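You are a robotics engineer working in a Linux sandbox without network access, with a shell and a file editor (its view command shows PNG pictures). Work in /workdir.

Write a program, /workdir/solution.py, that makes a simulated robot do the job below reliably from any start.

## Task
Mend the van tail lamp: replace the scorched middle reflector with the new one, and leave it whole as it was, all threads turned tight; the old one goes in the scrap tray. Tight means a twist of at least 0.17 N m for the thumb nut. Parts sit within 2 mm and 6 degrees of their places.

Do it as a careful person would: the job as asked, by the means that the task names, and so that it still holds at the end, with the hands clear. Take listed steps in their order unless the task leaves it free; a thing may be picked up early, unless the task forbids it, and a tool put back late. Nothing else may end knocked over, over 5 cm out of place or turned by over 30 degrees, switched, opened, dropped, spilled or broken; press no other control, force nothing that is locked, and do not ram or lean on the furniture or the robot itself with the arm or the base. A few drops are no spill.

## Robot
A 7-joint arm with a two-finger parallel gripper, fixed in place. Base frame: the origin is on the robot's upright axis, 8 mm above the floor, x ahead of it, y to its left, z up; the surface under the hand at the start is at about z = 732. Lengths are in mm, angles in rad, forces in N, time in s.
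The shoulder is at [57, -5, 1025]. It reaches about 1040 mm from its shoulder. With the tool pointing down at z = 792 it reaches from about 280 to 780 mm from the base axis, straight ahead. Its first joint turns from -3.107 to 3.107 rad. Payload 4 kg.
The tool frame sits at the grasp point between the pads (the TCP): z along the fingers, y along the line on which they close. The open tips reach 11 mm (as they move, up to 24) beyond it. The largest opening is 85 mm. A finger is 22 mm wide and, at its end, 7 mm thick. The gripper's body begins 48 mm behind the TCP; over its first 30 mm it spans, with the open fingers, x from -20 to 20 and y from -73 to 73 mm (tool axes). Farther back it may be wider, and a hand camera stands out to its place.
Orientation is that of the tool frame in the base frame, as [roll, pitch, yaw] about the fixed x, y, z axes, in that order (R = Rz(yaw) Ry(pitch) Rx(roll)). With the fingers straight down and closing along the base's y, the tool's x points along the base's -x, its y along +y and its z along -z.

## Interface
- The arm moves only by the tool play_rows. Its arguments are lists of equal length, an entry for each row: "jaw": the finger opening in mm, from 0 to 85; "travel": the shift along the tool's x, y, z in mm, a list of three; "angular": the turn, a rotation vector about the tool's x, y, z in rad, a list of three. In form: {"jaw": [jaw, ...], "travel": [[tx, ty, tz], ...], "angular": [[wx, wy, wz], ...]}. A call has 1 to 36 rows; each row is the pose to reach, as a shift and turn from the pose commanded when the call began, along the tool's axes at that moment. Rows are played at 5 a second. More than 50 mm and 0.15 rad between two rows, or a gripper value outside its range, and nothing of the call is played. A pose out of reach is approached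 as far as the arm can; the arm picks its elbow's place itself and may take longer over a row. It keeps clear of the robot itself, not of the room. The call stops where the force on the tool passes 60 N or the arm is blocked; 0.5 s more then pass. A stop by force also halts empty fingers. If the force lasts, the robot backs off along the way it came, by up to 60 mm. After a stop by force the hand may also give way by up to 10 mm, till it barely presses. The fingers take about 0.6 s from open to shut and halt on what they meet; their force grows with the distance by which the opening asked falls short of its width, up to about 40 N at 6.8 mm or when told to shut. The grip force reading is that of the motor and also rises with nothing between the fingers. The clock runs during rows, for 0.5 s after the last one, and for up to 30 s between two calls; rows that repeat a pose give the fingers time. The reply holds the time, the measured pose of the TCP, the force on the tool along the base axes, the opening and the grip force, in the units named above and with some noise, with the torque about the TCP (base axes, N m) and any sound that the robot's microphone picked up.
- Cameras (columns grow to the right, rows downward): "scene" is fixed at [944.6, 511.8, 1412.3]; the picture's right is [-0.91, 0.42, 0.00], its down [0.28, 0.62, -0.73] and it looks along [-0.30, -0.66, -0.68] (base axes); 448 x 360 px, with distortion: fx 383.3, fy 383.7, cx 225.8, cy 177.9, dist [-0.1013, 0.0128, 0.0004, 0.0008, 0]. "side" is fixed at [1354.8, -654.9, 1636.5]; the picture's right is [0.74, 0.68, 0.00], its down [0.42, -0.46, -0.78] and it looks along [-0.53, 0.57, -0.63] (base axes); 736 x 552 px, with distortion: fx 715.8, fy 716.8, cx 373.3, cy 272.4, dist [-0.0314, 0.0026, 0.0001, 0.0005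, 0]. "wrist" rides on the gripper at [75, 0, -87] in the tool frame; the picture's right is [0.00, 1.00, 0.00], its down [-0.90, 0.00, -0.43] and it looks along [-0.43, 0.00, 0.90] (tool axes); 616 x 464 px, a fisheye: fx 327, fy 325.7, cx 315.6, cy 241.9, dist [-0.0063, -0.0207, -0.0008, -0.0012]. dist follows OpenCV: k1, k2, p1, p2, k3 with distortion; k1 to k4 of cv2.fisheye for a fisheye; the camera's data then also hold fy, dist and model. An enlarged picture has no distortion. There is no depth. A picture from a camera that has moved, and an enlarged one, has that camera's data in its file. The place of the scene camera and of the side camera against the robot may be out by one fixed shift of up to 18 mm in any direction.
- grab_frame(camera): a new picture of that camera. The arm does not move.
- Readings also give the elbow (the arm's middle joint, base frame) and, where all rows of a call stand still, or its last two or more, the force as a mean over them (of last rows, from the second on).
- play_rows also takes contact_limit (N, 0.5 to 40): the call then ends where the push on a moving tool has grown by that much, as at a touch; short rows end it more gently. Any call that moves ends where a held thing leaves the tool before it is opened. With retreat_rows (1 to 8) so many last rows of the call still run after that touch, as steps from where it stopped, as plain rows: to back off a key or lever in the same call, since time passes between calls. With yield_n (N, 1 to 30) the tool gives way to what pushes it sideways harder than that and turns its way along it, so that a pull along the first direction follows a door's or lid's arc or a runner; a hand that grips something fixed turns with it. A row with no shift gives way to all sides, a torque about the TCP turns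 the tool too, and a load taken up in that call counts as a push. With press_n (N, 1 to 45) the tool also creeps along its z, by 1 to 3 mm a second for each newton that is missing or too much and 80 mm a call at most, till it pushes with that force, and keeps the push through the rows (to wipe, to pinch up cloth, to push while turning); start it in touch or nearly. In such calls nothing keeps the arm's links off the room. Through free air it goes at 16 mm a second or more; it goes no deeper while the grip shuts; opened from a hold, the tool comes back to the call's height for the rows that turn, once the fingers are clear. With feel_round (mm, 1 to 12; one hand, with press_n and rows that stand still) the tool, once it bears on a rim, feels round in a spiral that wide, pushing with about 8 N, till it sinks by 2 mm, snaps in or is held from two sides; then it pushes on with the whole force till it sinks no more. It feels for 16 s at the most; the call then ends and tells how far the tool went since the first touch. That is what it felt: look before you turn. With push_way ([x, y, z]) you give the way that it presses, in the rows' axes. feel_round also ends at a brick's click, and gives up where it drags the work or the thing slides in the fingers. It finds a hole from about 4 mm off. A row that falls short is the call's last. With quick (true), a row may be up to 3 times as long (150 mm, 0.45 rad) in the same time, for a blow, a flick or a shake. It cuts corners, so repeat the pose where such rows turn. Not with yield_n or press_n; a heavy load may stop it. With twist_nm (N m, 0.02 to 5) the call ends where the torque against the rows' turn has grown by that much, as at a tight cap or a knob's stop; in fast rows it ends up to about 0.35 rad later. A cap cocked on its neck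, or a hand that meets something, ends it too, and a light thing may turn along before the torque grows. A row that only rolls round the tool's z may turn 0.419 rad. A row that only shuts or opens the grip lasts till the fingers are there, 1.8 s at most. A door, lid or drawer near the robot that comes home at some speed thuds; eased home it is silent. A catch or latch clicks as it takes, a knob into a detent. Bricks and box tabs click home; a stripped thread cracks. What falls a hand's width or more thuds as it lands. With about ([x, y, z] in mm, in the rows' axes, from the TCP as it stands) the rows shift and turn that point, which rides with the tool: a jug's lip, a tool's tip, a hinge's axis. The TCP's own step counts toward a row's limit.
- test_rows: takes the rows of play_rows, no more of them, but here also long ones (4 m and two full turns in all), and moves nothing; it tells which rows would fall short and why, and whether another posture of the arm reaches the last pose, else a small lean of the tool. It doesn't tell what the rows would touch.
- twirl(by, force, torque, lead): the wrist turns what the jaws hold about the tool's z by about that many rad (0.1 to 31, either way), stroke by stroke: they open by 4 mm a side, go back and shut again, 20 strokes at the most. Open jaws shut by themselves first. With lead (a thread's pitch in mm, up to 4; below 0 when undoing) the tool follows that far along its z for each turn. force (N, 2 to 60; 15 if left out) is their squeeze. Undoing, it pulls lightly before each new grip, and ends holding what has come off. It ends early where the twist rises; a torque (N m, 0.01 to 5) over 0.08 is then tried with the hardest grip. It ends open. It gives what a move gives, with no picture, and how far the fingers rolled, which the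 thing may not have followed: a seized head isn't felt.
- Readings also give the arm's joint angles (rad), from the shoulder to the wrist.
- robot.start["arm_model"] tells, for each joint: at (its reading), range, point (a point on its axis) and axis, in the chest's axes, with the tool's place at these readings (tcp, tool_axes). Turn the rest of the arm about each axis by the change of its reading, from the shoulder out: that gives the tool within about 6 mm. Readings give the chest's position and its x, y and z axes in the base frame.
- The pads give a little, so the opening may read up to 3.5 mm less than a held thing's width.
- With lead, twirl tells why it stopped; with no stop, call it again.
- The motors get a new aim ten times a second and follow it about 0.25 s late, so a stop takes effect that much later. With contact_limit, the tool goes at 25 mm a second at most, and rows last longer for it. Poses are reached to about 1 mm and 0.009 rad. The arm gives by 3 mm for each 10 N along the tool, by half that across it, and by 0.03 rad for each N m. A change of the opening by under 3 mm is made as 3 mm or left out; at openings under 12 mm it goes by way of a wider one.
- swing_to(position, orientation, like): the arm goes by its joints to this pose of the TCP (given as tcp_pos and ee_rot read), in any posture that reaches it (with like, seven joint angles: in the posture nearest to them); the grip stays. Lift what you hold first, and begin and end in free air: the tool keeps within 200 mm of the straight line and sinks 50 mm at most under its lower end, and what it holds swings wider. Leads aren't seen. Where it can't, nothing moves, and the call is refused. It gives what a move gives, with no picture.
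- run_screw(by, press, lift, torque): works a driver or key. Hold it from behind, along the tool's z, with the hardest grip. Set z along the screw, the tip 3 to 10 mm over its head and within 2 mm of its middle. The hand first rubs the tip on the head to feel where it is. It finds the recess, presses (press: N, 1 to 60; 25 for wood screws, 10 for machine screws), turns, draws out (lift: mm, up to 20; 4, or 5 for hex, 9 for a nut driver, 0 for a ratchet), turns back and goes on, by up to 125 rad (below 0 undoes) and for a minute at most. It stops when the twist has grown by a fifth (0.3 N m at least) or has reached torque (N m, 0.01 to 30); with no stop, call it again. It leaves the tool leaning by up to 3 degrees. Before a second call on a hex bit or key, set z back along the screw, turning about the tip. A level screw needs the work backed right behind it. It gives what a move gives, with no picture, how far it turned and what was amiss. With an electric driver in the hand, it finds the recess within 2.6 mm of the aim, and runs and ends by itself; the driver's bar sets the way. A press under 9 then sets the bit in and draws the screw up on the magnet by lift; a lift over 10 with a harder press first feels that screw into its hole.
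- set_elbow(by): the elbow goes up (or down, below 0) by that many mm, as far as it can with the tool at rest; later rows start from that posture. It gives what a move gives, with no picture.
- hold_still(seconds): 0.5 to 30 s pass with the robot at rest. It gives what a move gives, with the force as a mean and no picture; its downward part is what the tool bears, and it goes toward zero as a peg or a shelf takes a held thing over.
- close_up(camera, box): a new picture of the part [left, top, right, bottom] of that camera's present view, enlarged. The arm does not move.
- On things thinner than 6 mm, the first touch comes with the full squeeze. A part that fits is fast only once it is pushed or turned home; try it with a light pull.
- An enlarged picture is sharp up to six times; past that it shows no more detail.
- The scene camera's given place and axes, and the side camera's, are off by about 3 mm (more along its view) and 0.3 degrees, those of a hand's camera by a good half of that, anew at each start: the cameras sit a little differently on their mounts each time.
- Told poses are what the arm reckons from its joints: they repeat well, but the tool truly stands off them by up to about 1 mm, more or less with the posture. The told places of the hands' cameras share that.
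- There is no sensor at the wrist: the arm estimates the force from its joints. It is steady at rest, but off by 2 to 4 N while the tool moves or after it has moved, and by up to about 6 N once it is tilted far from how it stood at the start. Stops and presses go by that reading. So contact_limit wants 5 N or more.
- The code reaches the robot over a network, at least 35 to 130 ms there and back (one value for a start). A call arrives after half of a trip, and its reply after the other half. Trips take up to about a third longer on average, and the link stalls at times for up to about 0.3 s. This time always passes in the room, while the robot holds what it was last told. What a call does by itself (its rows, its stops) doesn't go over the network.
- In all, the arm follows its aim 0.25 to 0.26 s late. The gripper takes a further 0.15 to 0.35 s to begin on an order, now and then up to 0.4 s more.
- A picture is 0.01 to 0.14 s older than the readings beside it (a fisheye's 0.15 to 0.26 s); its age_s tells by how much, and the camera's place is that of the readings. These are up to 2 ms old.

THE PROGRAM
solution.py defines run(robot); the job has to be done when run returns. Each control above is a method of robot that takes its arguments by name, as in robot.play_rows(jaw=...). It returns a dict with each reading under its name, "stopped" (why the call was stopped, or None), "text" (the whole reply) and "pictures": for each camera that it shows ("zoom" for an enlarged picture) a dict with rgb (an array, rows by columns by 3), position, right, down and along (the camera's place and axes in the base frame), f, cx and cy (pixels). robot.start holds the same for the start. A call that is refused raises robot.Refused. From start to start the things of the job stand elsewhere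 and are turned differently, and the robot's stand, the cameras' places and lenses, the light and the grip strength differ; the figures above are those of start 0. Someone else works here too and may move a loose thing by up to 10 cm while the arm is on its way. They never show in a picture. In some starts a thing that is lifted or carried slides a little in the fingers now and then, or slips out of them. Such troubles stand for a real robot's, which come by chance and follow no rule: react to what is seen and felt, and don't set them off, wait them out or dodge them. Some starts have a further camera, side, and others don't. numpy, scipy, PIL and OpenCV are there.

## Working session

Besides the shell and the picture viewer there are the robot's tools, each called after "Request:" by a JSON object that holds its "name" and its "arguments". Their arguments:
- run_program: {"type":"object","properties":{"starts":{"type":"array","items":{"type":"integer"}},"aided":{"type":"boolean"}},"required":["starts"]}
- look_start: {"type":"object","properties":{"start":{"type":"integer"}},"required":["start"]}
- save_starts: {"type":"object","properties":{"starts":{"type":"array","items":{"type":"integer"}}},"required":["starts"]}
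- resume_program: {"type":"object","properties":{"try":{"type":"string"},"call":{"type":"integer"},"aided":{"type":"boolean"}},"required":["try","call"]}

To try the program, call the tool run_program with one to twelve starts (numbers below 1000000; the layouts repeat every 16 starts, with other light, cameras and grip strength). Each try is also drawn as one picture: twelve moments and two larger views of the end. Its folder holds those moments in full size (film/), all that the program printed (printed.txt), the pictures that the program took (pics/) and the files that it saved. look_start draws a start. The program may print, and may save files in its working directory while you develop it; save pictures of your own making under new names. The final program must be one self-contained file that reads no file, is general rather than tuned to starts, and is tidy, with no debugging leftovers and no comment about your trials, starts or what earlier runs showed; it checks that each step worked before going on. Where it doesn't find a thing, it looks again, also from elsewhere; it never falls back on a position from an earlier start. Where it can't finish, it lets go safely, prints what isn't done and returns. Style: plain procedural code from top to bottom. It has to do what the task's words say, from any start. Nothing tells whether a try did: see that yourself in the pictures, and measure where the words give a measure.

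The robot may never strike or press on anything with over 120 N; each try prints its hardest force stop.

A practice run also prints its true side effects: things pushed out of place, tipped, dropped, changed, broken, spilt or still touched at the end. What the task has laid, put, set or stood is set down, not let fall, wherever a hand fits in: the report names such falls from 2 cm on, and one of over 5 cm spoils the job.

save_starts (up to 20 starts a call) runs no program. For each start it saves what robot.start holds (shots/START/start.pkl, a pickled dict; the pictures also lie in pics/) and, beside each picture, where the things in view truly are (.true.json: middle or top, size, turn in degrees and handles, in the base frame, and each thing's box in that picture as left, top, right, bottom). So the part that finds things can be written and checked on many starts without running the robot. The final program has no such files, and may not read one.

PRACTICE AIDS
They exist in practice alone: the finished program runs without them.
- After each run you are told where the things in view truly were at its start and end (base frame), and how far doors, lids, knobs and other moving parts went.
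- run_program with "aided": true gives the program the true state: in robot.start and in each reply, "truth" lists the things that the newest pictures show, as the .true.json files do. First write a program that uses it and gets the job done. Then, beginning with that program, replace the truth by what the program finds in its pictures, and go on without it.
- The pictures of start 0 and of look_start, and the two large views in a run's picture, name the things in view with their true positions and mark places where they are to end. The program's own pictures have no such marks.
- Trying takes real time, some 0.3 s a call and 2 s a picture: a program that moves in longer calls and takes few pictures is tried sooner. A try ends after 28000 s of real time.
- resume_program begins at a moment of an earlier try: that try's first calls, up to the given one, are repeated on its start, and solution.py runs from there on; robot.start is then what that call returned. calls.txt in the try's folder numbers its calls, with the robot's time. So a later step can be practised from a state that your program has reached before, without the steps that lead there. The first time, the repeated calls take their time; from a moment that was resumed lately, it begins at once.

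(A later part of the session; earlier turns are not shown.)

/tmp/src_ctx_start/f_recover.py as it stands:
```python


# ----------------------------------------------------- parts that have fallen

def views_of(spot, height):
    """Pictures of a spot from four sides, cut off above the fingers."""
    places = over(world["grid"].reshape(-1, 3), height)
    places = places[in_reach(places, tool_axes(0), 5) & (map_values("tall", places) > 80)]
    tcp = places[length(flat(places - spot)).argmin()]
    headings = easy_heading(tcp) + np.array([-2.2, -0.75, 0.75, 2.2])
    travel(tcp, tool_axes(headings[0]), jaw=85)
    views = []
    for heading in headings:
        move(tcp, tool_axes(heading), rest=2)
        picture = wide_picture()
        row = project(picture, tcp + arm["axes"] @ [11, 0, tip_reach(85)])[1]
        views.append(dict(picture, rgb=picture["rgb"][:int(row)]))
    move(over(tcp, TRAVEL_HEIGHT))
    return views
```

```bash
cd /workdir && cat src/f_recover.py
```

```text
# ----------------------------------------------------- parts that have fallen

def views_of(spot, radius):
    """Enlarged pictures of a spot from four sides."""
    places = over(world["grid"].reshape(-1, 3), TRAVEL_HEIGHT)
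    places = places[in_reach(places, tool_axes(0), 5) & (map_values("tall", places) > 80)]
    tcp = places[length(flat(places - spot)).argmin()]
    headings = easy_heading(tcp) + np.array([-2.2, -0.75, 0.75, 2.2])
    travel(tcp, tool_axes(headings[0]), jaw=85)
    views = []
    for heading in headings:
        move(tcp, tool_axes(heading), rest=2)
        views.append(close_picture(spot, radius))
    return views


def colour_mask(part, picture):
    values = tints(picture)
    return np.float32(np.any([within(values, colour) for colour in part["colours"]], 0))


def is_vacant(name, points, margin):
    """Whether the points lie outside all the other things, so that this part may be there."""
    gap = gap_to_things(points[..., None, :], 0, but=[name, "tray", "bezel", "fittings"])
    return (gap > margin) & (map_values("tall", points) > 0)


def colour_votes(part, views):
    """For each view, the pixels that have a part's colour and those that the hand doesn't hide."""
    hidden = 0
    if views[0].get("model") == "fisheye":
        hidden = np.all([within(tints(view), DARK) for view in views], 0)
        hidden = ndimage.maximum_filter(hidden, 9)
    masks = [colour_mask(part, view) for view in views]
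    return [np.float32(np.dstack([mask, np.ones_like(mask)]) > np.atleast_3d(hidden)) for mask in masks]


def colour_share(views, votes, points):
    """The share of the views that show the colour at each of these points in space."""
    total = sum(sample(vote, project(view, points)) for view, vote in zip(views, votes))
    return total[..., 0] / (total[..., 1] + 1)


def likely_spots(name, views, middle, span):
    """Points in space at which the views agree on a part's colour, the best first."""
    part = things[name]["part"]
    cells = np.array([level_grid(over(middle, height), span, 4) for height in range(6, 80, 6)])
    share = colour_share(views, colour_votes(part, views), cells) ** 2
    size = part["width"] / np.array([24, 16, 16])
    scores = (ndimage.gaussian_filter(share * is_vacant(name, cells, 4), size)
              - ndimage.gaussian_filter(share, 2.5 * size))
    peaks = (scores == ndimage.maximum_filter(scores, 13)) & (scores > 0.02)
    return list(cells[peaks][np.argsort(-scores[peaks])])


def model_edges(part, axes, sights):
    """Points on the edges of a part about its middle, their tangents, and whether they show."""
    profile = np.array(part["profile"]) - [0, part["top"] / 2]
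    normals = np.vstack([[0, -1], np.diff(profile, axis=0)[:, ::-1] * [1, -1], [0, 1]])
    spokes = way(np.arange(0.2, 6.28, np.pi / 7))
    rings, faces = (pairs[:, :1, None] * spokes + pairs[:, 1:, None] * UP for pairs in (profile, normals))
    radii, heights = profile[:profile[:, 1].argmax() + 1].T
    sides = [(0, side * np.interp(height, heights, radii), height) for side in (-1, 1)
             for height in np.arange(heights[0] + 1, heights[-1], 2)]
    points = np.vstack([*rings, sides])
    tangents = np.vstack([np.cross(UP, spokes)] * len(rings) + [UP] * len(sides))
    across = unit(np.cross(axes, sights))
    frames = np.stack([np.cross(across, axes), across, axes], 1)
    facing = np.einsum("fki,nij,nj->nfk", faces, frames, sights, optimize=True) > 0
    shown = (facing[:, 1:] | facing[:, :-1]).reshape(len(axes), -1)
    return points @ frames, tangents @ frames, np.c_[shown, np.ones((len(axes), len(sides)))]


def overlap(mask, pixels):
    """How well the patch that the pixels span agrees with a mask."""
    patch = cv2.fillConvexPoly(0 * mask, cv2.convexHull(np.int32(16 * pixels)), 1, shift=4)
    shared = (patch * mask).sum()
    return shared / (patch.sum() + 0.3 * (mask.sum() - shared) + 1)


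def pose_scores(part, view, blur, middles, axes):
    """How well the edges and colours of a view suit the part in each of these poses."""
    points, tangents, shown = model_edges(part, axes, view["position"] - middles)
    points += middles[:, None]
    pixels = project(view, points)
    runs = unit(project(view, points + tangents) - pixels) @ [1, 1j]
    field = sample(cv2.GaussianBlur(view["edges"], (0, 0), blur * view["scale"]), pixels) @ [1, 1j]
    edges = ((field * runs ** 2).real * shown).mean(1) / np.sqrt(shown.mean(1))
    sunk = np.maximum(world["bench"] - 2 - points[..., 2].min(1), 0)
    return edges * [0.2 + overlap(view["mask"], patch / 8) for patch in pixels] / (1 + sunk / 20)


def climb(rate, poses, spread):
    """Shake poses, each a middle and one or two axes, less and less; give the best with its score."""
    dice = np.random.default_rng(0)
    poses = np.array(poses)
    levers = np.reshape([1, 14, 70], (3, 1, 1, 1))[:len(poses)]
    while spread > 0.2:
        count = poses.shape[1]
        shakes = dice.normal(0, spread, (len(poses), count, max(600 // count, 10), 3))
        shakes[:, :, 0] = 0
        poses = poses[:, :, None] + shakes / levers
        poses[1:] = unit(poses[1:])
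        scores = rate(*poses.reshape(len(poses), -1, 3), spread).reshape(count, -1)
        kept = np.argsort(-scores.max(1))[:max(int(0.7 * count), 12)]
        poses = poses[:, kept, scores[kept].argmax(1)]
        spread *= 0.85
    return (*poses[:, 0], scores.max())


def fit_pose(part, views, spots):
    """The middle and axis of a part, near one of the spots, that suit the views best, and how well."""
    for view in views:
        view["scale"] = view["f"] / length(spots[0] - view["position"])
        field = edges_in(softened(view, 0.3 * view["scale"]))
        view["edges"] = np.float32(np.dstack([field.real, field.imag]))
        view["mask"] = colour_mask(part, view)[::8, ::8].copy()

    def rate(middles, axes, spread):
        return np.mean([pose_scores(part, view, spread / 2, middles, axes) for view in views], 0)

    axes = unit(np.random.default_rng(0).normal(size=(120 * len(spots), 3)))
    middle, axis, score = climb(rate, [np.repeat(spots, 120, 0), axes], 4.0)
    flipped = climb(rate, [middle + np.arange(-6, 7)[:, None] * axis, [-axis] * 13], 1.2)
    return flipped if flipped[2] > score else (middle, axis, score)


def pose_at(name, spot, radius):
    """The middle and axis of a part that lies about this spot, or None."""
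    part = things[name]["part"]
    noted = things[name]["place"] + part["top"] / 2 * UP
    views = views_of(spot, radius + part["width"] / 2)
    spots = likely_spots(name, views, spot, radius)[:2] + [noted] * int(length(noted - spot) < radius)
    if not spots:
        return None
    middle, axis, score = fit_pose(part, views, spots)
    if score > 0.12 and (length(middle - noted) < 12 or is_vacant(name, middle, 0)):
        return middle, axis
    return None


def find_fallen(name):
    """The middle and axis of a part, looked for under the hand and then all over the bench."""
    spot = things[name]["place"] + things[name]["part"]["top"] / 2 * UP
    pose = pose_at(name, spot if length(flat(spot - arm["tcp"])) < 50 else over(arm["tcp"], 15), 32)
    if pose:
        return pose
    spots = likely_spots(name, list(look_round()), world["lamp"], 500)[:5]
    return next(filter(None, (pose_at(name, spot, 24) for spot in spots)), None)


def hand_cost(name, jaw, tcps, frames):
    """A cost for poses of the open hand that crowd other things or strain the arm."""
    balls = np.array(HAND_BALLS + [(0, side * (jaw / 2 + 5), 12, 9) for side in (-1, 1)])
    bottoms = tcps[..., None, :] + balls[:, :3] @ np.swapaxes(frames, -1, -2) - balls[:, 3:] * UP
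    gap = np.minimum(gap_to_things(bottoms, balls[:, 3], but=[name]),
                     gap_on_map("tall", bottoms, balls[:, 3]) - 10)
    inward = (frames[..., 2] * way(bearing(tcps))).sum(-1) < -0.35
    strained = inward | ~in_reach(over(tcps, TRAVEL_HEIGHT), frames)
    return 4 * np.maximum(8 - gap, 0) ** 2 + 1e5 * strained


def best_grip(name, grips):
    """The cheapest of these grips, if possible not one that has just failed."""
    def price(grip):
        return grip[0] + 1500 * sum(length(grip[1] - tcp) < 8 for tcp in arm["failed_grips"])

    cost, *grip = min(grips, key=price, default=[np.inf])
    if cost >= 1e5:
        raise Trouble("the %s has fallen out of the arm's reach" % name)
    return grip


def grasp_fallen(part, middle, tcp, axes):
    """Feel down to a fallen part, the last stretch along the fingers, and shut them on it."""
    arm["failed_grips"].append(tcp)
    start = tcp - 25 * axes[:, 2]
    travel(start, axes, part["jaw"] + 2, height=max(start[2] - world["bench"] + 15, TRAVEL_HEIGHT))
    touch(arm["tcp"][2] - start[2], step=5, limit=8)
    push(tcp, step=4, contact_limit=8)
    ease_off()
    shut_on(part)
    arm.update(hold=(middle - tcp) @ axes, failed_grips=[])


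def roomy_place(name, near):
    """A bare place at which the hand can lean to either side, and its heading there."""
    places = bare_places()
    cost = length(flat(places - near))
    for side in (-np.pi / 2, np.pi / 2):
        for pitch in PITCH_RANGE:
            frames = turn((easy_heading(places) + side)[:, None] * UP) @ pitched(0, pitch)
            cost = cost + hand_cost(name, 60, over(places, 10) - 22 * frames[..., 2], frames)
    room = np.minimum(gap_to_things(places[:, None], 0, but=[name]), map_values("taken", places))
    place = places[(cost + np.maximum(60 - room, 0) ** 2).argmin()]
    return place, easy_heading(place) + np.pi / 2


def righting_grips(name, middle, axis):
    """Ways to take a fallen part and turn it, each as cost, TCP, tool axes and last pitch."""
    part = things[name]["part"]
    floor = min((height - part["top"] / 2) * axis[2] - radius * length(flat(axis))
                for radius, height in part["profile"])
    aim = middle + 0.15 * part["top"] * axis
    aim[2] = max(aim[2] - 9, middle[2] + floor + 2, world["bench"] + 2)
    for heading in angle_of(axis) + np.radians(np.arange(0, 360, 15)):
        if abs(axis @ way(heading + np.pi / 2)) > 0.15 or abs(wrap(heading - easy_heading(aim))) > 2.7:
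            continue
        for pitch in (0, *PITCH_RANGE, *PITCH_RANGE / 2):
            axes = pitched(heading, pitch)
            aside = np.clip(16 * pitch, -11, 11)
            tcp = (aim + (11 - abs(aside)) * abs(np.sin(pitch)) * UP
                   + axes @ [aside, 0, -tip_reach(part["width"])])
            for rest in np.arange(-3, 4) * np.pi / 2:
                due = pitch + rest - np.arctan2(axis @ way(heading), axis[2])
                last = np.clip(due, *PITCH_RANGE)
                if abs(last - due) < 0.3:
                    cost = 150 * abs(wrap(rest)) + 30 * abs(pitch) + 200 * abs(last - due)
                    yield cost + hand_cost(name, part["jaw"], tcp, axes), tcp, axes, last


def stand_up(name):
    """Find a round part that may have fallen, and turn it by stages until it stands."""
    part = things[name]["part"]
    for _ in range(6):
        pose = find_fallen(name)
        if pose is None:
            locate(name)
            return
        middle, axis = pose
        base, noted = middle - part["top"] / 2 * axis, things[name]["place"]
        if axis[2] > 0.97 and length((base - noted) / [4, 4, 8]) < 1:
            return
        if axis[2] > 0.97 and base[2] < world["bench"] + 3:
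            return remember(name, part, over(base, 0), grip_heading(name, base))
        tcp, axes, pitch = best_grip(name, righting_grips(name, middle, axis))
        place, heading = roomy_place(name, middle)
        grasp_fallen(part, middle, tcp, axes)
        lift(name)
        set_down(name, place, pitched(heading, pitch))
    raise Trouble("the %s can't be stood up" % name)


def bezel_weights(points):
    """Weights for points in the bezel's plane: above zero on it, below zero just beside it."""
    along, across = abs(points[..., 0]), abs(points[..., 1])
    to_window = np.hypot(np.minimum(along, abs(along - LENS_DISTANCE)), across) - 24.1
    depth = np.minimum(np.interp(along, [60, 130, 151], [29, 15, -20]) - across, to_window)
    on, beside = depth > 0, (depth < -2) & (depth > -12)
    return on / on.sum() - beside / beside.sum()


def find_fallen_bezel():
    """The middle, normal and long axis of the bezel, however it lies."""
    views = list(look_round())
    votes = colour_votes(BEZEL, views)
    guesses = []
    for height in (8, 28, 48, 68):
        grid = over(world["grid"], height)
        share = colour_share(views, votes, grid) * (world["tall"] > -20)
        for heading in np.arange(0, np.pi, 0.1):
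            kernel = bezel_weights(level_grid(0, 152, 4) @ turn(heading * UP))
            middle = grid.reshape(-1, 3)[cv2.filter2D(share, -1, kernel).argmax()]
            guesses.append((middle, UP, way(heading)))
    probes = level_grid(0, 148.5, 5.5).reshape(-1, 3)
    probes = probes[bezel_weights(probes) != 0]
    votes = [cv2.GaussianBlur(vote, (0, 0), 1.5) for vote in votes]

    def rate(middles, normals, alongs, _):
        planes = np.stack([alongs, unit(np.cross(normals, alongs))], 1)
        points = middles[:, None] + probes[:, :2] @ planes
        return colour_share(views, votes, points) @ bezel_weights(probes)

    middle, normal, along, score = climb(rate, np.swapaxes(guesses, 0, 1), 4.0)
    if score < 0.12:
        raise Lost("it is not in sight")
    return middle, unit(normal - normal @ along * along) * np.sign(normal[2]), along


def bezel_grips(name, middle, normal, along):
    """Ways to take a fallen bezel: by its sides, by a bar between two windows, by its upper rim."""
    tilt = turn_between(UP, normal)
    leans = [share * tilt for share in np.linspace(0, min(1, 0.8 / (length(tilt) + 0.01)), 5)]
    leans += [pitch * way(bearing(middle) - np.pi / 2) for pitch in (0.15, 0.3, 0.45, 0.6)]
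    uphill = np.cross(normal, along) * np.sign(np.cross(normal, along)[2])
    for lean, quarters in product(leans, range(4)):
        heading = angle_of(turn(-lean) @ along) + quarters * np.pi / 2
        strain = 5000 * max(abs(wrap(heading - easy_heading(middle))) - 2.2, 0) ** 2
        axes = tool_axes(heading, lean)
        slant, cant, _ = normal @ axes
        misfit = 2000 * slant ** 2 + 5000 * cant ** 2
        tips = middle + axes @ [10 * slant, 0, 3.5 + 4 * abs(slant)]
        if quarters % 2:
            grips = [(misfit + 20, tips + shift * along, BEZEL_BY_BAR) for shift in (-30, 30)]
        else:
            rim = middle + 26 * uphill + 10 * axes[:, 2]
            grips = [(misfit, tips, BEZEL), (400 + 200 * length(lean), rim, BEZEL_BY_RIM)]
        for cost, tips, part in grips:
            tcp = tips - tip_reach(part["width"]) * axes[:, 2]
            yield cost + strain + hand_cost(name, part["jaw"], tcp, axes), tcp, axes, part


def seat_bezel(name):
    """Feel for a bezel that hangs on the lenses, and ease it down into its seat."""
    axes = tool_axes(world["along"])
    remember(name, BEZEL, seat_of(BEZEL), world["along"])
    travel(world["lamp"], axes, jaw=85)
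    for height in (28, 14, 0):
        place = seat_of(BEZEL) + height * UP
        push(place + grip_offset(BEZEL, axes), step=5, contact_limit=8)
        set_jaw(0)
        if has_grip(BEZEL):
            if height:
                note_hold(place)
                lift(name)
                lower(BEZEL, seat_of(BEZEL), axes)
            return let_go(BEZEL)
        set_jaw(85)
    raise Lost("it can't be felt on the lamp")


def settle_bezel(name):
    """Find the bezel after a fall, and see to it that it lies flat, in its seat or on the bench."""
    middle, normal, along = find_fallen_bezel()
    height = middle[2] - world["bench"]
    on_lenses = length(flat(middle - world["lamp"])) < 7 and abs(along @ way(world["along"])) > 0.99
    if on_lenses and height < 50:
        return seat_bezel(name)
    remember_bezel(over(middle, 0), angle_of(along))
    tcp, axes, part = best_grip(name, bezel_grips(name, middle, normal, along))
    if part is BEZEL and height < 8 and not needed_pitch(middle) and is_found(name):
        return None
    place, heading = free_place(name)
    swing = heading - things[name]["heading"]
    remember(name, part, over(middle, 0), heading_and_lean(axes)[0])
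    grasp_fallen(part, middle, tcp, axes)
    if on_lenses:
        level = turn(turn_between(normal, UP))
        skew = wrap(2 * (world["along"] - angle_of(level @ along))) / 2
        axes = turn(skew * UP) @ level @ axes
        push(over(world["lamp"], height) - axes @ arm["hold"], axes, step=1, contact_limit=15)
        touch(height - BEZEL["seat"])
        ease_off()
        let_go(part)
        return seat_bezel(name)
    lift(name)
    set_down(name, place, tool_axes(things[name]["heading"] + swing))
    remember(name, BEZEL, place, heading)
    if not is_found(name):
        raise Lost("it doesn't lie flat")
    return None


def persist(step, name):
    """Do a step with a part; whenever the part is lost, find it and begin the step anew."""
    for attempt in range(7):
        try:
            if attempt:
                free_hand()
                (settle_bezel if name == "bezel" else stand_up)(name)
            return step(name)
        except Lost as loss:
            world["falls"] += 1
            print("The %s has to be taken again: %s." % (name, loss))
    raise Trouble("the %s can't be handled" % name)
```

```bash
cd /workdir && cat src/g_steps.py; cat dev/wrap.py; cat dev/inject.py
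```

```text
# ----------------------------------------------------------------- the steps

def is_on_lamp(name):
    return things[name]["place"][2] > world["bench"] + 15


def comes_up():
    """Pull lightly at the held part; tell whether it follows, and if not ease off again."""
    start, level = arm["tcp"], measured()[0][2]
    push(start + 5 * UP + 0.7 * way(bearing(start)), contact_limit=8)
    if measured()[0][2] > level + 3.5:
        return True
    push(start)
    return False


def take_nut_off(name):
    if not is_on_lamp(name):
        return
    stud = world["studs"][name]
    place, heading = parking_place(name)
    axes = tool_axes(easy_heading(stud) - STROKE / 2)
    tcp = over(stud, NUT["seat"]) + grip_offset(NUT, axes)
    travel(tcp, axes)
    reach_down(tcp, axes, NUT["jaw"])
    risen = 0.0
    for _ in range(16):
        shut_on(NUT)
        rise = min(STROKE / (2 * np.pi) * THREAD_PITCH, THREAD_LENGTH - risen)
        risen += rise
        if play(roll_poses(STROKE, rise), twist_nm=1.5):
            raise Trouble("the %s is seized" % name)
        things[name]["place"] = over(stud, NUT["seat"] + risen)
        note_hold(things[name]["place"])
        if risen > THREAD_LENGTH - 0.5 and comes_up():
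            lift(name)
            return carry(name, place, tool_axes(heading))
        set_jaw(NUT["jaw"])
        play(roll_poses(-STROKE))
    raise Trouble("the %s doesn't come off" % name)


def windows_are_clear():
    """Look whether the walls of the held bezel's windows show, with no lens caught in them."""
    along = arm["axes"][:, 0]
    walls = 24.1 * way(angle_of(-along) + np.linspace(-0.6, 0.6, 9)) + 5 * UP
    points = held_place() + walls + np.array([-1, 0, 1])[:, None, None] * LENS_DISTANCE * along
    move(arm["tcp"], rest=1)
    picture = wide_picture()
    bare = within(tints(picture, points), SHADE) & ~is_red(colours_at(picture, points))
    return bare.mean(1).min() > 0.5


def take_bezel_off(name):
    if not is_on_lamp(name):
        return
    place, heading = parking_place(name)
    axes = tool_axes(world["along"])
    travel(world["lamp"], axes)
    for _ in range(4):
        pick_up(name, axes)
        if windows_are_clear():
            return carry(name, place, tool_axes(heading))
        lower(BEZEL, seat_of(BEZEL), axes)
        let_go(BEZEL)
    raise Trouble("a lens sticks in the bezel")


def take_off(name):
    """Lift a loose part off the lamp and set it on the bench."""
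    if not is_on_lamp(name):
        return
    place, heading = parking_place(name)
    pick_up(name, tool_axes(locate(name)["heading"]))
    carry(name, place, tool_axes(heading))


def loosen_bulb():
    """Lever the bulb out of its socket, with the finger tips on the old reflector's rim."""
    heading = easy_heading(world["lamp"])
    axes = tool_axes(heading)
    rim = over(things["bulb"]["place"], REFLECTOR["seat"] + REFLECTOR["top"])
    tcp = rim + tip_reach(BULB["width"]) * UP - 4 * axes[:, 0]
    edge = np.array([-11, 0, tip_reach(BULB["width"])])
    for _ in range(4):
        reach_down(tcp + 3 * UP, axes, 22)
        touch(9, step=1)
        shut_on(BULB)
        level = measured()[0][2] - edge[2]
        pivot = arm["tcp"] + axes @ edge + 5 * UP + 0.7 * axes[:, 0]
        loose = False
        for pitch in np.arange(0, 0.15, 0.02):
            push(pivot - pitched(heading, pitch) @ edge, pitched(heading, pitch))
            place, frame = measured()
            loose = heard("pop") or (place + frame @ edge)[2] > level + 3.5
            if loose:
                break
        set_jaw(BULB["jaw"])
        move(tcp + 30 * UP, axes, step=10)
        if loose:
            return
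    raise Trouble("the bulb doesn't come out of its socket")


def take_bulb_out(name):
    hole = find_holder()
    pitch = needed_pitch(hole)
    locate(name)
    if is_on_lamp(name):
        loosen_bulb()
    place = locate(name)["place"]
    pick_up(name, pitched(easy_heading(place), pitch))
    carry(name, over(hole, HOLE["seat"]), pitched(easy_heading(hole), pitch))
    if not is_at(name, over(hole, HOLE["seat"]), 4):
        raise Lost("it doesn't stand in its holder")


def scrap(name):
    place, heading = find_tray()
    thing = locate(name)
    pick_up(name, stance(thing["place"], thing["heading"]))
    carry(name, place, stance(place, heading))
    if not is_at(name, place, 8):
        raise Lost("it doesn't lie in the tray")


def find_socket():
    if "socket" not in world:
        hover(world["lamp"], SOCKET, tool_axes(easy_heading(world["lamp"])))
        world["socket"] = confirm(SOCKET, world["lamp"], 3)
    if world["socket"] is None:
        raise Trouble("the bulb socket is not clear")
    return world["socket"]


def fetch(name):
    """Take a part with the hand upright; one that stands too far off is first set nearer."""
    thing = locate(name)
    if thing["part"] is not BEZEL:
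        thing["heading"] = grip_heading(name, thing["place"])
    elif needed_pitch(thing["place"]):
        raise Lost("it lies too far off")
    if needed_pitch(thing["place"]):
        thing["heading"] = easy_heading(thing["place"])
        place, heading = parking_place(name)
        thing = locate(name)
        pick_up(name, stance(thing["place"], thing["heading"]))
        carry(name, place, pitched(heading, needed_pitch(thing["place"])))
        thing = locate(name)
    pick_up(name, tool_axes(thing["heading"]))


def put_on(name):
    """Set a loose part into its seat in the lamp."""
    part = things[name]["part"]
    if part is BEZEL and is_on_lamp(name):
        return
    fetch(name)
    carry(name, seat_of(part), tool_axes(world["along"]))
    if part is not BEZEL and not is_at(name, seat_of(part), 1.5):
        raise Lost("it doesn't sit in its place")


def press_bulb_home(socket):
    axes = tool_axes(easy_heading(socket))
    top = over(socket, BULB["seat"] + BULB["top"]) + tip_reach(0) * UP
    move(top + 12 * UP, axes)
    set_jaw(0)
    idle = force()[2]
    if not touch(18) or not -3 < measured()[0][2] - top[2] < 5:
        raise Lost("it doesn't stand in the socket")
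    start = arm["tcp"]
    for _ in range(20):
        if heard("snap") or force()[2] - idle > 50:
            break
        push(arm["tcp"] - 2.5 * UP - 0.37 * axes[:, 0])
    snapped = heard("snap")
    push(start + 14 * UP, step=6)
    return snapped


def put_bulb_in(name):
    socket = find_socket()
    place = locate(name)["place"]
    pitch = needed_pitch(place)
    pick_up(name, pitched(easy_heading(place), pitch))
    carry(name, over(socket, BULB["seat"] + 1.5), pitched(easy_heading(socket), pitch))
    for _ in range(3):
        if press_bulb_home(socket):
            return
        grasp(name, tool_axes(easy_heading(socket)))
        loose = comes_up()
        if loose:
            touch(10)
        let_go(BULB)
        if not loose:
            return
    raise Trouble("the bulb doesn't go home in its socket")


def tighten():
    """Give the nut its last twist; tell whether it bore well over the torque asked for."""
    for torque in TIGHT:
        arm["reply"] = arm["robot"].twirl(by=1.2, force=60, torque=torque, lead=THREAD_PITCH)
        arm["tcp"], arm["axes"] = measured()
        if "torque" in (arm["reply"]["stopped"] or ""):
            return True
    return False


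def put_nut_on(name):
    stud = world["studs"][name]
    start = over(stud, NUT["seat"] + THREAD_LENGTH)
    axes = tool_axes(easy_heading(stud) + STROKE / 2)
    if is_on_lamp(name):
        travel(stud, axes)
    else:
        fetch(name)
        carry(name, start, axes)
    reach_down(start + grip_offset(NUT, axes), axes, NUT["jaw"])
    sunk = 0.0
    for _ in range(16):
        shut_on(NUT)
        sink = min(STROKE / (2 * np.pi) * THREAD_PITCH, THREAD_LENGTH - sunk)
        sunk += sink
        seated = play(roll_poses(-STROKE, -sink), twist_nm=0.2)
        set_jaw(NUT["jaw"])
        if seated:
            play(roll_poses(1.3 - wrist_angle()))
            if tighten():
                break
        play(roll_poses(STROKE))
    else:
        raise Trouble("the %s doesn't get tight" % name)
    let_go(NUT)
    seat = things[name]["place"] = over(stud, NUT["seat"])
    if feel_nut(seat) > seat[2] + 2:
        raise Trouble("the %s has jammed above its seat" % name)


def get_ready(robot):
    find_lamp(robot)
    measure_lamp()
    survey()
    for name, stud in world["studs"].items():
        remember(name, NUT, over(stud, NUT["seat"]), easy_heading(stud))
    for name, part in (("bezel", BEZEL), ("lens", LENS), ("hood", HOOD), ("old reflector", SCORCHED)):
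        remember(name, part, seat_of(part), world["along"])
    remember("bulb", BULB, seat_of(BULB), easy_heading(world["lamp"]))


STEPS = [
    (take_nut_off, "second nut"), (take_nut_off, "first nut"), (take_bezel_off, "bezel"),
    (take_off, "lens"), (take_off, "hood"), (take_bulb_out, "bulb"), (scrap, "old reflector"),
    (put_on, "new reflector"), (put_bulb_in, "bulb"), (put_on, "hood"), (put_on, "lens"),
    (put_on, "bezel"), (put_nut_on, "first nut"), (put_nut_on, "second nut")]


def run(robot):
    world.clear()
    things.clear()
    world.update(bench=USUAL_BENCH, falls=0)
    take_over(robot)
    left = list(STEPS)
    try:
        get_ready(robot)
        while left:
            persist(*left[0])
            left.pop(0)
        print("The lamp is whole again, with its new reflector; the old one is in the scrap tray.")
    except (Trouble, Lost, robot.Refused) as trouble:
        print("Stopped, as %s." % trouble)
        print("Not done:", ", ".join("%s (%s)" % (step.__name__.replace("_", " "), name) for step, name in left))
    try:
        free_hand()
    except (Trouble, Lost, robot.Refused) as trouble:
        print("The hand can't be drawn clear, as %s." % trouble)


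# ===== DEV WRAPPER =====
import pickle, traceback, time as _time
np.set_printoptions(precision=1, suppress=True, linewidth=200, floatmode='fixed')
_L=open('log.txt','w'); _D=dict(n=0,depth=0,truth={},t=0,last=[],states={},fits=[])
def _f(v):
        for k in ('NUT','BEZEL','BEZEL_BY_BAR','LENS','HOOD','BULB','REFLECTOR','SCORCHED','SOCKET','HOLE'):
            if v is globals().get(k): return k
        if 'place' in v: return _f(v['place'])+'h%.2f'%v['heading']
        return 'pic' if 'rgb' in v else 'dict'
    if isinstance(v,np.ndarray):
        if v.shape==(3,3) and abs(np.linalg.det(v)-1)<1e-3:
            h,l=heading_and_lean(v); return 'h%.3f/%.3f'%(h,length(l))
        if v.shape==(3,): return '(%.1f %.1f %.1f)'%(v[0],v[1],v[2]-(world.get('bench',0) if v[2]>500 else 0))
        if v.ndim==2 and v.shape[1]==3: return ' '.join(map(_f,v[:6]))
        return str(v)
    if isinstance(v,(tuple,list)): return '['+' '.join(map(_f,v[:4]))+']'
    if isinstance(v,(float,np.floating)): return '%.2f'%v
    if callable(v): return v.__name__
    return str(v)
def _log(*a): print('%4d %5.0f'%(_D['n'],_D['t']),' '*_D['depth']+' '.join(map(_f,a)),file=_L,flush=True)
class _Proxy:
    def __init__(s,r): s.r=r; s.start=r.start; s.Refused=r.Refused
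    def __getattr__(s,k):
        def f(**kw):
            r=getattr(s.r,k)(**kw); _D['n']+=1
            if 'tcp_pos' in r:
                _D['t']=r['time_s']
                _log('.',k[:4],len(kw.get('jaw',[])),*['%s=%s'%(a[:5],b) for a,b in kw.items() if a in('contact_limit','twist_nm')],np.array(r['tcp_pos']),'e',(np.array(r['tcp_pos'])-arm['tcp']-arm['axes']@kw['travel'][-1]) if 'travel' in kw else '',Rotation.from_euler('xyz',r['ee_rot']).as_matrix(),'F',r.get('mean force',r['force']),'Mz',r['moment'][2],'w',r['grip_width'],'g',r['grasp_force'],'j7',r['joint angles'][6],'el%.0f'%(r['elbow'][2]-world['bench']),('HEARD '+str(r['heard'])) if r.get('heard') else '',('STOP '+r['stopped'][:70]) if r['stopped'] else '')
            if 'truth' in r:
                _D['last']=r['truth']
                for t in r['truth']:
                    c=np.array(t.get('centre',t.get('top')),float); old=_D['truth'].setdefault(t['name'],[])
                    if not any(length(c-o)<2.5 and abs(t.get('tilt',0)-ti)<4 for o,ti in old[-3:]):
                        old.append((c,t.get('tilt',0))); _log('TRUTH',t['name'],c,'yaw',t.get('yaw'),'tilt',t.get('tilt'))
            return r
        return f
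def _trace(name):
    fn=globals()[name]
    def g(*a,**k):
        if name=='persist':
            _D['states'][_D['n']]=pickle.dumps(({k:v for k,v in arm.items() if k not in('robot',)},{k:(np.float32(v) if k in('taken','tall') else v) for k,v in world.items() if k!='grid'},world['grid'][len(world['grid'])//2,len(world['grid'])//2],{n:dict(t,part=[k for k,v in globals().items() if v is t['part'] and k.isupper()][0]) for n,t in things.items()}))
        _log('>'+name,*a); _D['depth']+=1
        try: r=fn(*a,**k)
        except Exception as e:
            _D['depth']-=1; _log('!'+name,repr(e)); raise
        _D['depth']-=1
        if r is not None: _log('<'+name,r)
        return r
    g.__name__=name; globals()[name]=g
for _n in 'persist survey measure_lamp parking_place locate search_part find_holder find_tray grasp lower lift loosen_bulb press_bulb_home comes_up is_at find_socket travel look_at_hold windows_are_clear feel_round tighten stand_up settle_bezel set_down free_hand pose_at find_fallen feel_nut roomy_place find_fallen_bezel seat_bezel best_grip'.split():
    if _n in globals(): _trace(_n)
_nh=note_hold
def note_hold(p):
    _nh(p); _log('hold',arm['hold'])
def _quiet(name):
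    fn=globals()[name]
    def g(*a,**k):
        _D['in']=_D.get('in',0)+1; r=fn(*a,**k); _D['in']-=1
        if not _D['in']:
            e=''
            if name.startswith('match'):
                if a[4]>0.3 and r[1]>0.2: return r
                c=[(length(flat(np.array(t['centre'])-r[0])),t) for t in _D['last'] if 'centre' in t]
                if c: d,t=min(c,key=lambda q:q[0]); e='err %s %s'%(t['name'],(r[0]-t['centre'])[:2])
                _D['fits'].append((_D['n'],{k:v for k,v in a[0].items() if k!='rgb'},a[1],a[2],r,_D['last'],world['bench']))
            _log('='+name,r,e)
        return r
    globals()[name]=g
for _n in 'match_rings match_in_depth likely_places spot_lamp spot_tray best_stopover'.split(): _quiet(_n)
def _restore(robot,blob,n):
    a,w,mid,t=pickle.loads(blob); arm.update(a,robot=robot); world.update(w); world['grid']=level_grid(mid,640,4)
    things.update({n:dict(v,part=globals()[v['part']]) for n,v in t.items()}); _D['n']=n
    world.setdefault('falls',0); arm.setdefault('failed_grips',[])
    for name, part in (("plate", PLATE), ("fittings", FITTINGS)): remember(name, part, world["lamp"], world["along"])
_run=run
def run(robot):
    t=_time.process_time()
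    try: (globals().get('_resume') or _run)(_Proxy(robot))
    except Exception: print(traceback.format_exc()[-700:]); _log(traceback.format_exc())
    _log('bench',world.get('bench'),'mount',list(arm['mount_error'][:3]),'cpu',_time.process_time()-t)
    pickle.dump((_D['states'],_D['fits']),open('states.pkl','wb'))
_KEY={'first nut':'thumb nut','second nut':'thumb nut','bezel':'lamp bezel','lens':'lamp lens','hood':'amber bulb hood','bulb':'bulb','old reflector':'scorched middle reflector','new reflector':'reflector'}
def _true(name,r=150):
    return [(_f(np.array(t['centre'])),t['tilt']) for t in _D['last'] if t['name']==_KEY[name] and length(flat(t['centre']-arm['tcp']))<r]
_ls=likely_spots
def likely_spots(name,views,middle,span):
    pickle.dump((views,middle,span,name,_D['last'],_D['truth'],{k:(np.float16(x) if k in('taken','tall') else x) for k,x in world.items() if k!='grid'},world['grid'][160,160],{n:dict(t,part=[k for k,v in globals().items() if v is t['part'] and k.isupper()][0]) for n,t in things.items()}),open('look_%d.pkl'%_D['n'],'wb'))
    r=_ls(name,views,middle,span); _log('=spots',r,str(_true(name,900))); return r
_fp=fit_pose
def fit_pose(*a):
    r=_fp(*a); _log('=fit',r[0],'tilt',np.degrees(np.arccos(r[1][2])),'score',r[2]); return r
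import os
_rng=np.random.default_rng(int.from_bytes(os.urandom(4),'little')); _arm=[False]
_persist=persist
def persist(step,name):
    _arm[0]=step is not take_nut_off and _rng.random()<{'bulb':1,'bezel':1,'hood':0.3}.get(name,0.5); return _persist(step,name)
_carry=carry
def carry(name,place,axes):
    if _arm[0]:
        _arm[0]=False; part=things[name]['part']
        move(arm['tcp']+np.r_[_rng.normal(0,1.5,2),_rng.uniform(0,15)])
        play([(arm['tcp'],arm['axes'])]*3,[part['jaw']]*3); arm['load']=None
        _log('!INJECT',name); raise Lost('test drop')
    return _carry(name,place,axes)
```

```bash
cd /workdir && ls runs 2>/dev/null | tail -5; ls -d */042* 2>/dev/null; cat bl.sh seg.sh rl.sh sl.sh; cat dev/ed.py; cat mkres.py; cat /tmp/body.py
```

```text
038_start3000
039_start3000
040_start3000
041_start3000
042_start3000
runs/042_start3000
#!/bin/bash
grep -E "<find_fallen_b|<best_grip|>seat_bez|!|Error|Trouble" runs/$1*/log.txt | sed -E "s/ +/ /g; s/\.0+\b//g; s/'//g" | cut -c1-${2:-130}
#!/bin/bash
# seg.sh run from to [width]
awk -v a=$2 -v b=$3 '$1>=a && $1<=b' /workdir/runs/$1/log.txt | grep -v "settle\|>travel\|best_stopover None\|>lift\|>grasp" | sed -e 's/  */ /g' -e 's/\. play/./' -e 's/\(\.[0-9]\)0\([] ]\)/\1\2/g' -e 's/STOP .*row \([0-9]*\): /STOP\1 /' | cut -c1-${4:-150}
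#!/bin/bash
grep -E "=spots|=fit|stand_up|set_down|settle_bez|!|persist" runs/$1*/log.txt | sed -E "s/ +/ /g; s/\.0\b//g; s/'//g" | cut -c1-${2:-230}
#!/bin/bash
# sl.sh run pattern before after
grep -v stopover runs/$1/log.txt | grep -m${5:-1} -B$3 -A$4 -E "$2" | sed -E "s/ +/ /g; s/\.0+\b//g; s/(\.[0-9])0\b/\1/g; s/'//g; s/ Mz [-0-9.]+//; s/ j7 [-0-9.]+//; s/stopped in //" | cut -c1-${6:-140}
import glob,re
def _files(): return sorted(glob.glob('/workdir/src/*.py'))
def rep(old,new):
    hit=[f for f in _files() if old in open(f).read()]
    assert len(hit)==1 and open(hit[0]).read().count(old)==1,(old,hit)
    s=open(hit[0]).read().replace(old,new); open(hit[0],'w').write(s)
def _span(name):
    for f in _files():
        s=open(f).read(); m=re.search(r'^def %s\(.*?(?=\n\n\n|\n*\Z)'%name,s,re.S|re.M)
        if m: return f,s,m
    raise KeyError(name)
def fn(name,new):
    """replace the function (new may hold several functions; empty deletes)"""
    f,s,m=_span(name)
    new=new.strip('\n')
    open(f,'w').write(s[:m.start()]+new+s[m.end():] if new else s[:m.start()-3]+s[m.end():])
def after(name,new):
    f,s,m=_span(name); open(f,'w').write(s[:m.end()]+'\n\n\n'+new.strip('\n')+s[m.end():])
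# mkres.py run state_call body_file : builds solution.py that restores the program's state and runs body
import sys,pickle,base64,zlib,subprocess
st,_=pickle.load(open(f'/workdir/runs/{sys.argv[1]}/states.pkl','rb'))
n=int(sys.argv[2]); k=max(c for c in st if c<=n)
body=''.join('    '+l for l in open(sys.argv[3]))
extra="" if k==n else "    arm['reply']=robot.start; arm['tcp'],arm['axes']=measured(); arm['jaw']=0 if robot.start['grasp_force']>10 else min(85,robot.start['grip_width'])\n"
open('/tmp/res.py','w').write(f"\nimport base64,zlib\ndef _resume(robot):\n    _restore(robot,zlib.decompress(base64.b64decode({base64.b64encode(zlib.compress(st[k]))!r})),{n})\n"+extra+body)
subprocess.run(['/workdir/build.sh','/tmp/res.py']); print(sorted(st))
def test(u,v,yaw):
    first=[1]
    def once(name):
        if first:
            first.pop()
            if is_on_lamp(name):
                travel(world['lamp'],tool_axes(world['along'])); pick_up(name,tool_axes(world['along']))
            else: fetch(name)
            travel(world['lamp']+u*way(world['along'])+v*way(world['along']+np.pi/2),tool_axes(world['along']+yaw))
            play([(arm['tcp'],arm['axes'])]*5,[74]*5); arm['load']=None
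            _log('!INJECT',u,v,yaw,str(_true(name,300))); raise Lost('test')
        _log('!RESULT',str(_true(name,300)))
    persist(once,'bezel')
for a in ((0,-1.5,0),(0,0.5,0),(2,0,0.01),(0,-2.2,0),(0,4,0.02),(4,0,0.05),(0,-12,0),(0,18,0)): test(*a)
```

```bash
cd /workdir && d=$(ls -d */042*); tail -25 $d/log.txt | cut -c1-220
```

```text
    for a in ((0,-1.5,0),(0,0.5,0),(2,0,0.01),(0,-2.2,0),(0,4,0.02),(4,0,0.05),(0,-12,0),(0,18,0)): test(*a)
                                                                                                    ~~~~^^^^
  File "solution.py", line 1907, in test
    persist(once,'bezel')
    ~~~~~~~^^^^^^^^^^^^^^
  File "solution.py", line 1842, in g
    try: r=fn(*a,**k)
           ~~^^^^^^^^
  File "solution.py", line 1512, in persist
    (settle_bezel if name == "bezel" else stand_up)(name)
    ~~~~~~~~~~~~~~~~~~~~~~~~~~~~~~~~~~~~~~~~~~~~~~~^^^^^^
  File "solution.py", line 1842, in g
    try: r=fn(*a,**k)
           ~~^^^^^^^^
  File "solution.py", line 1496, in settle_bezel
    let_go(part)
    ~~~~~~^^^^^^
  File "solution.py", line 1111, in let_go
    move(arm["tcp"] + 30 * UP, step=10)
    ~~~~^^^^^^^^^^^^^^^^^^^^^^^^^^^^^^^
  File "solution.py", line 389, in move
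    raise Trouble("the arm didn't get where it was sent: %s" % (stopped or "out of reach"))
<run_path>.Trouble: the arm didn't get where it was sent: out of reach

 605  1104 bench 742.79 mount [-1.23 0.43 0.01] cpu 25.89
```

```bash
cd /workdir && ./seg.sh 042_start3000 585 605 200
```

```text
 585 1068 . 16 (664.0 -10.6 309.3) e (-0.2 -0.2 -0.7) h3.121/0.004 F [1.8 0.9 -1.0] Mz -0.05 w 84.7 g 0.0 j7 0.06 el585 
 587 1072 . 16 (359.7 -354.0 339.8) e (-0.6 -0.0 -0.2) h2.274/0.004 F [2.4 2.0 0.2] Mz -0.05 w 84.7 g 0.2 j7 0.17 el671 
 589 1075 . 10 (607.0 -255.5 309.4) e (-0.4 0.3 -0.6) h2.706/0.006 F [1.2 1.3 -1.0] Mz 0.02 w 84.7 g 0.2 j7 0.11 el582 
 591 1077 . 6 (715.2 -214.7 239.6) e (0.3 0.3 -0.4) h2.823/0.547 F [0.1 0.4 -0.8] Mz -0.13 w 84.7 g 0.0 j7 0.38 el618 
 593 1080 . 14 (721.6 192.3 239.6) e (-0.3 -0.0 -0.4) h-2.860/0.548 F [0.2 -1.5 -0.4] Mz 0.09 w 84.7 g 0.2 j7 0.28 el624 
 594 1080 <find_fallen_bezel [(712.8 -11.7 59.7) (-0.3 -0.0 0.9) (-0.0 1.0 -0.0)]
 594 1080 >best_grip bezel <generator object bezel_grips at 0x7fc7356dfa40>
 594 1080 <best_grip [(737.1 -11.4 82.4) h1.581/0.000 dict]
 595 1085 . 4 (655.2 173.5 309.6) e (-0.2 0.5 -0.4) h-2.856/0.004 F [2.9 2.6 -1.8] Mz -0.08 w 84.7 g 0.0 j7 0.07 el566 
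 596 1089 . 13 (679.6 -10.5 310.1) e (-0.3 -0.1 0.1) h1.578/0.005 F [2.3 1.1 -1.4] Mz -0.02 w 84.7 g 0.1 j7 -1.4 el561 
 597 1091 . 7 (737.3 -11.2 121.9) e (0.2 0.2 -0.5) h1.580/0.003 F [2.1 1.4 -0.5] Mz 0.05 w 25.5 g 0.1 j7 -1.38 el478 
 598 1092 . 3 conta=8 (737.2 -11.5 106.5) e (0.0 -0.1 -0.9) h1.580/0.003 F [2.7 1.5 0.7] Mz 0.01 w 25.5 g 0.1 j7 -1.36 el472 
 599 1094 . 7 conta=8 (737.3 -11.8 88.0) e (0.2 -0.4 5.6) h1.580/0.003 F [1.0 1.6 7.3] Mz -0.09 w 25.8 g 1.6 j7 -1.36 el466 
 600 1095 . 3 (737.2 -11.8 88.2) e (0.1 -0.4 0.2) h1.580/0.003 F [2.9 1.5 2.0] Mz -0.07 w 25.5 g 0.4 j7 -1.36 el466 
 601 1097 . 1 (737.6 -11.4 87.7) e (0.5 0.0 -0.3) h1.583/0.005 F [3.22 1.72 0.46] Mz -0.04 w 7.6 g 46.5 j7 -1.36 el467 
 601 1097 TRUTH lamp lens (714.0 -71.0 58.2) yaw 91.0 tilt 5
 601 1097 TRUTH lamp bezel (713.0 -11.0 64.2) yaw 91.0 tilt 8
 602 1100 . 18 conta=15 (739.5 -11.1 86.1) e (-5.4 -0.2 13.6) h1.583/0.154 F [5.5 0.6 6.0] Mz -0.17 w 7.2 g 46.6 j7 -1.53 el350 
 602 1100 TRUTH lamp lens (714.0 -71.0 49.2) yaw 90.0 tilt 0
 602 1100 TRUTH lamp lens (714.0 -10.0 49.2) yaw 90.0 tilt 0
 602 1100 TRUTH lamp lens (714.0 49.0 49.2) yaw 91.0 tilt 0
 602 1100 TRUTH lamp bezel (711.0 -11.0 67.2) yaw 91.0 tilt 3
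 603 1101 . 13 conta=6.0 (739.3 -11.5 86.3) e (-5.6 -0.6 38.5) h1.583/0.154 F [2.6 0.4 0.0] Mz -0.11 w 7.2 g 46.3 j7 -1.52 el356 STOP3 the force on the tool changed by as much as was aske
 604 1102 . 1 (739.1 -11.2 85.7) e (-5.8 -0.3 -0.6) h1.583/0.154 F [3.09 0.77 -0.04] Mz -0.14 w 24.3 g 0.0 j7 -1.52 el356 
 604 1102 TRUTH lamp bezel (714.0 -11.0 41.2) yaw 91.0 tilt 0
 605 1104 . 3 (733.7 -11.3 115.5) e (-11.2 -0.4 -0.8) h1.583/0.154 F [1.2 1.5 -2.2] Mz -0.02 w 24.3 g 0.1 j7 -1.51 el380 
 605 1104 !persist Trouble("the arm didn't get where it was sent: out of reach")
 605 1104 Traceback (most recent call last):
 605 1104 bench 742.79 mount [-1.23 0.43 0.01] cpu 25.89
```

```bash
cd /workdir && ls runs/042_start3000; tail -5 runs/042_start3000/calls.txt | cut -c1-400; grep -h -o "STOP.*" runs/0[23]*/log.txt | sed -E 's/row [0-9]+/row N/' | sort | uniq -c | sort -rn | head -20
```

```text
calls.txt
film
film.png
log.txt
pics
printed.txt
solution.py
states.pkl
601 1096.8 s play_rows
602 1100.0 s play_rows
603 1101.3 s play_rows
604 1102.5 s play_rows
605 1103.8 s play_rows
    514 STOP stopped in row N: the force on the tool changed by as much as was ask
    289 STOP stopped in row N: the force on the tool changed by as much as was aske
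    120 STOP stopped in row N: the torque grew by the amount asked; the commanded p
     67 STOP the twist at the wrist rose to the torque asked for
     63 STOP stopped in row N: the torque grew by the amount asked; the commanded 
      8 STOP stopped in row N: the held thing left the tool; the commanded pose is 
      6 STOP stopped in row N: it sank and bears again, or is held from two sides; 
      4 STOP stopped in row N: the held thing left the tool; the commanded pose is
```

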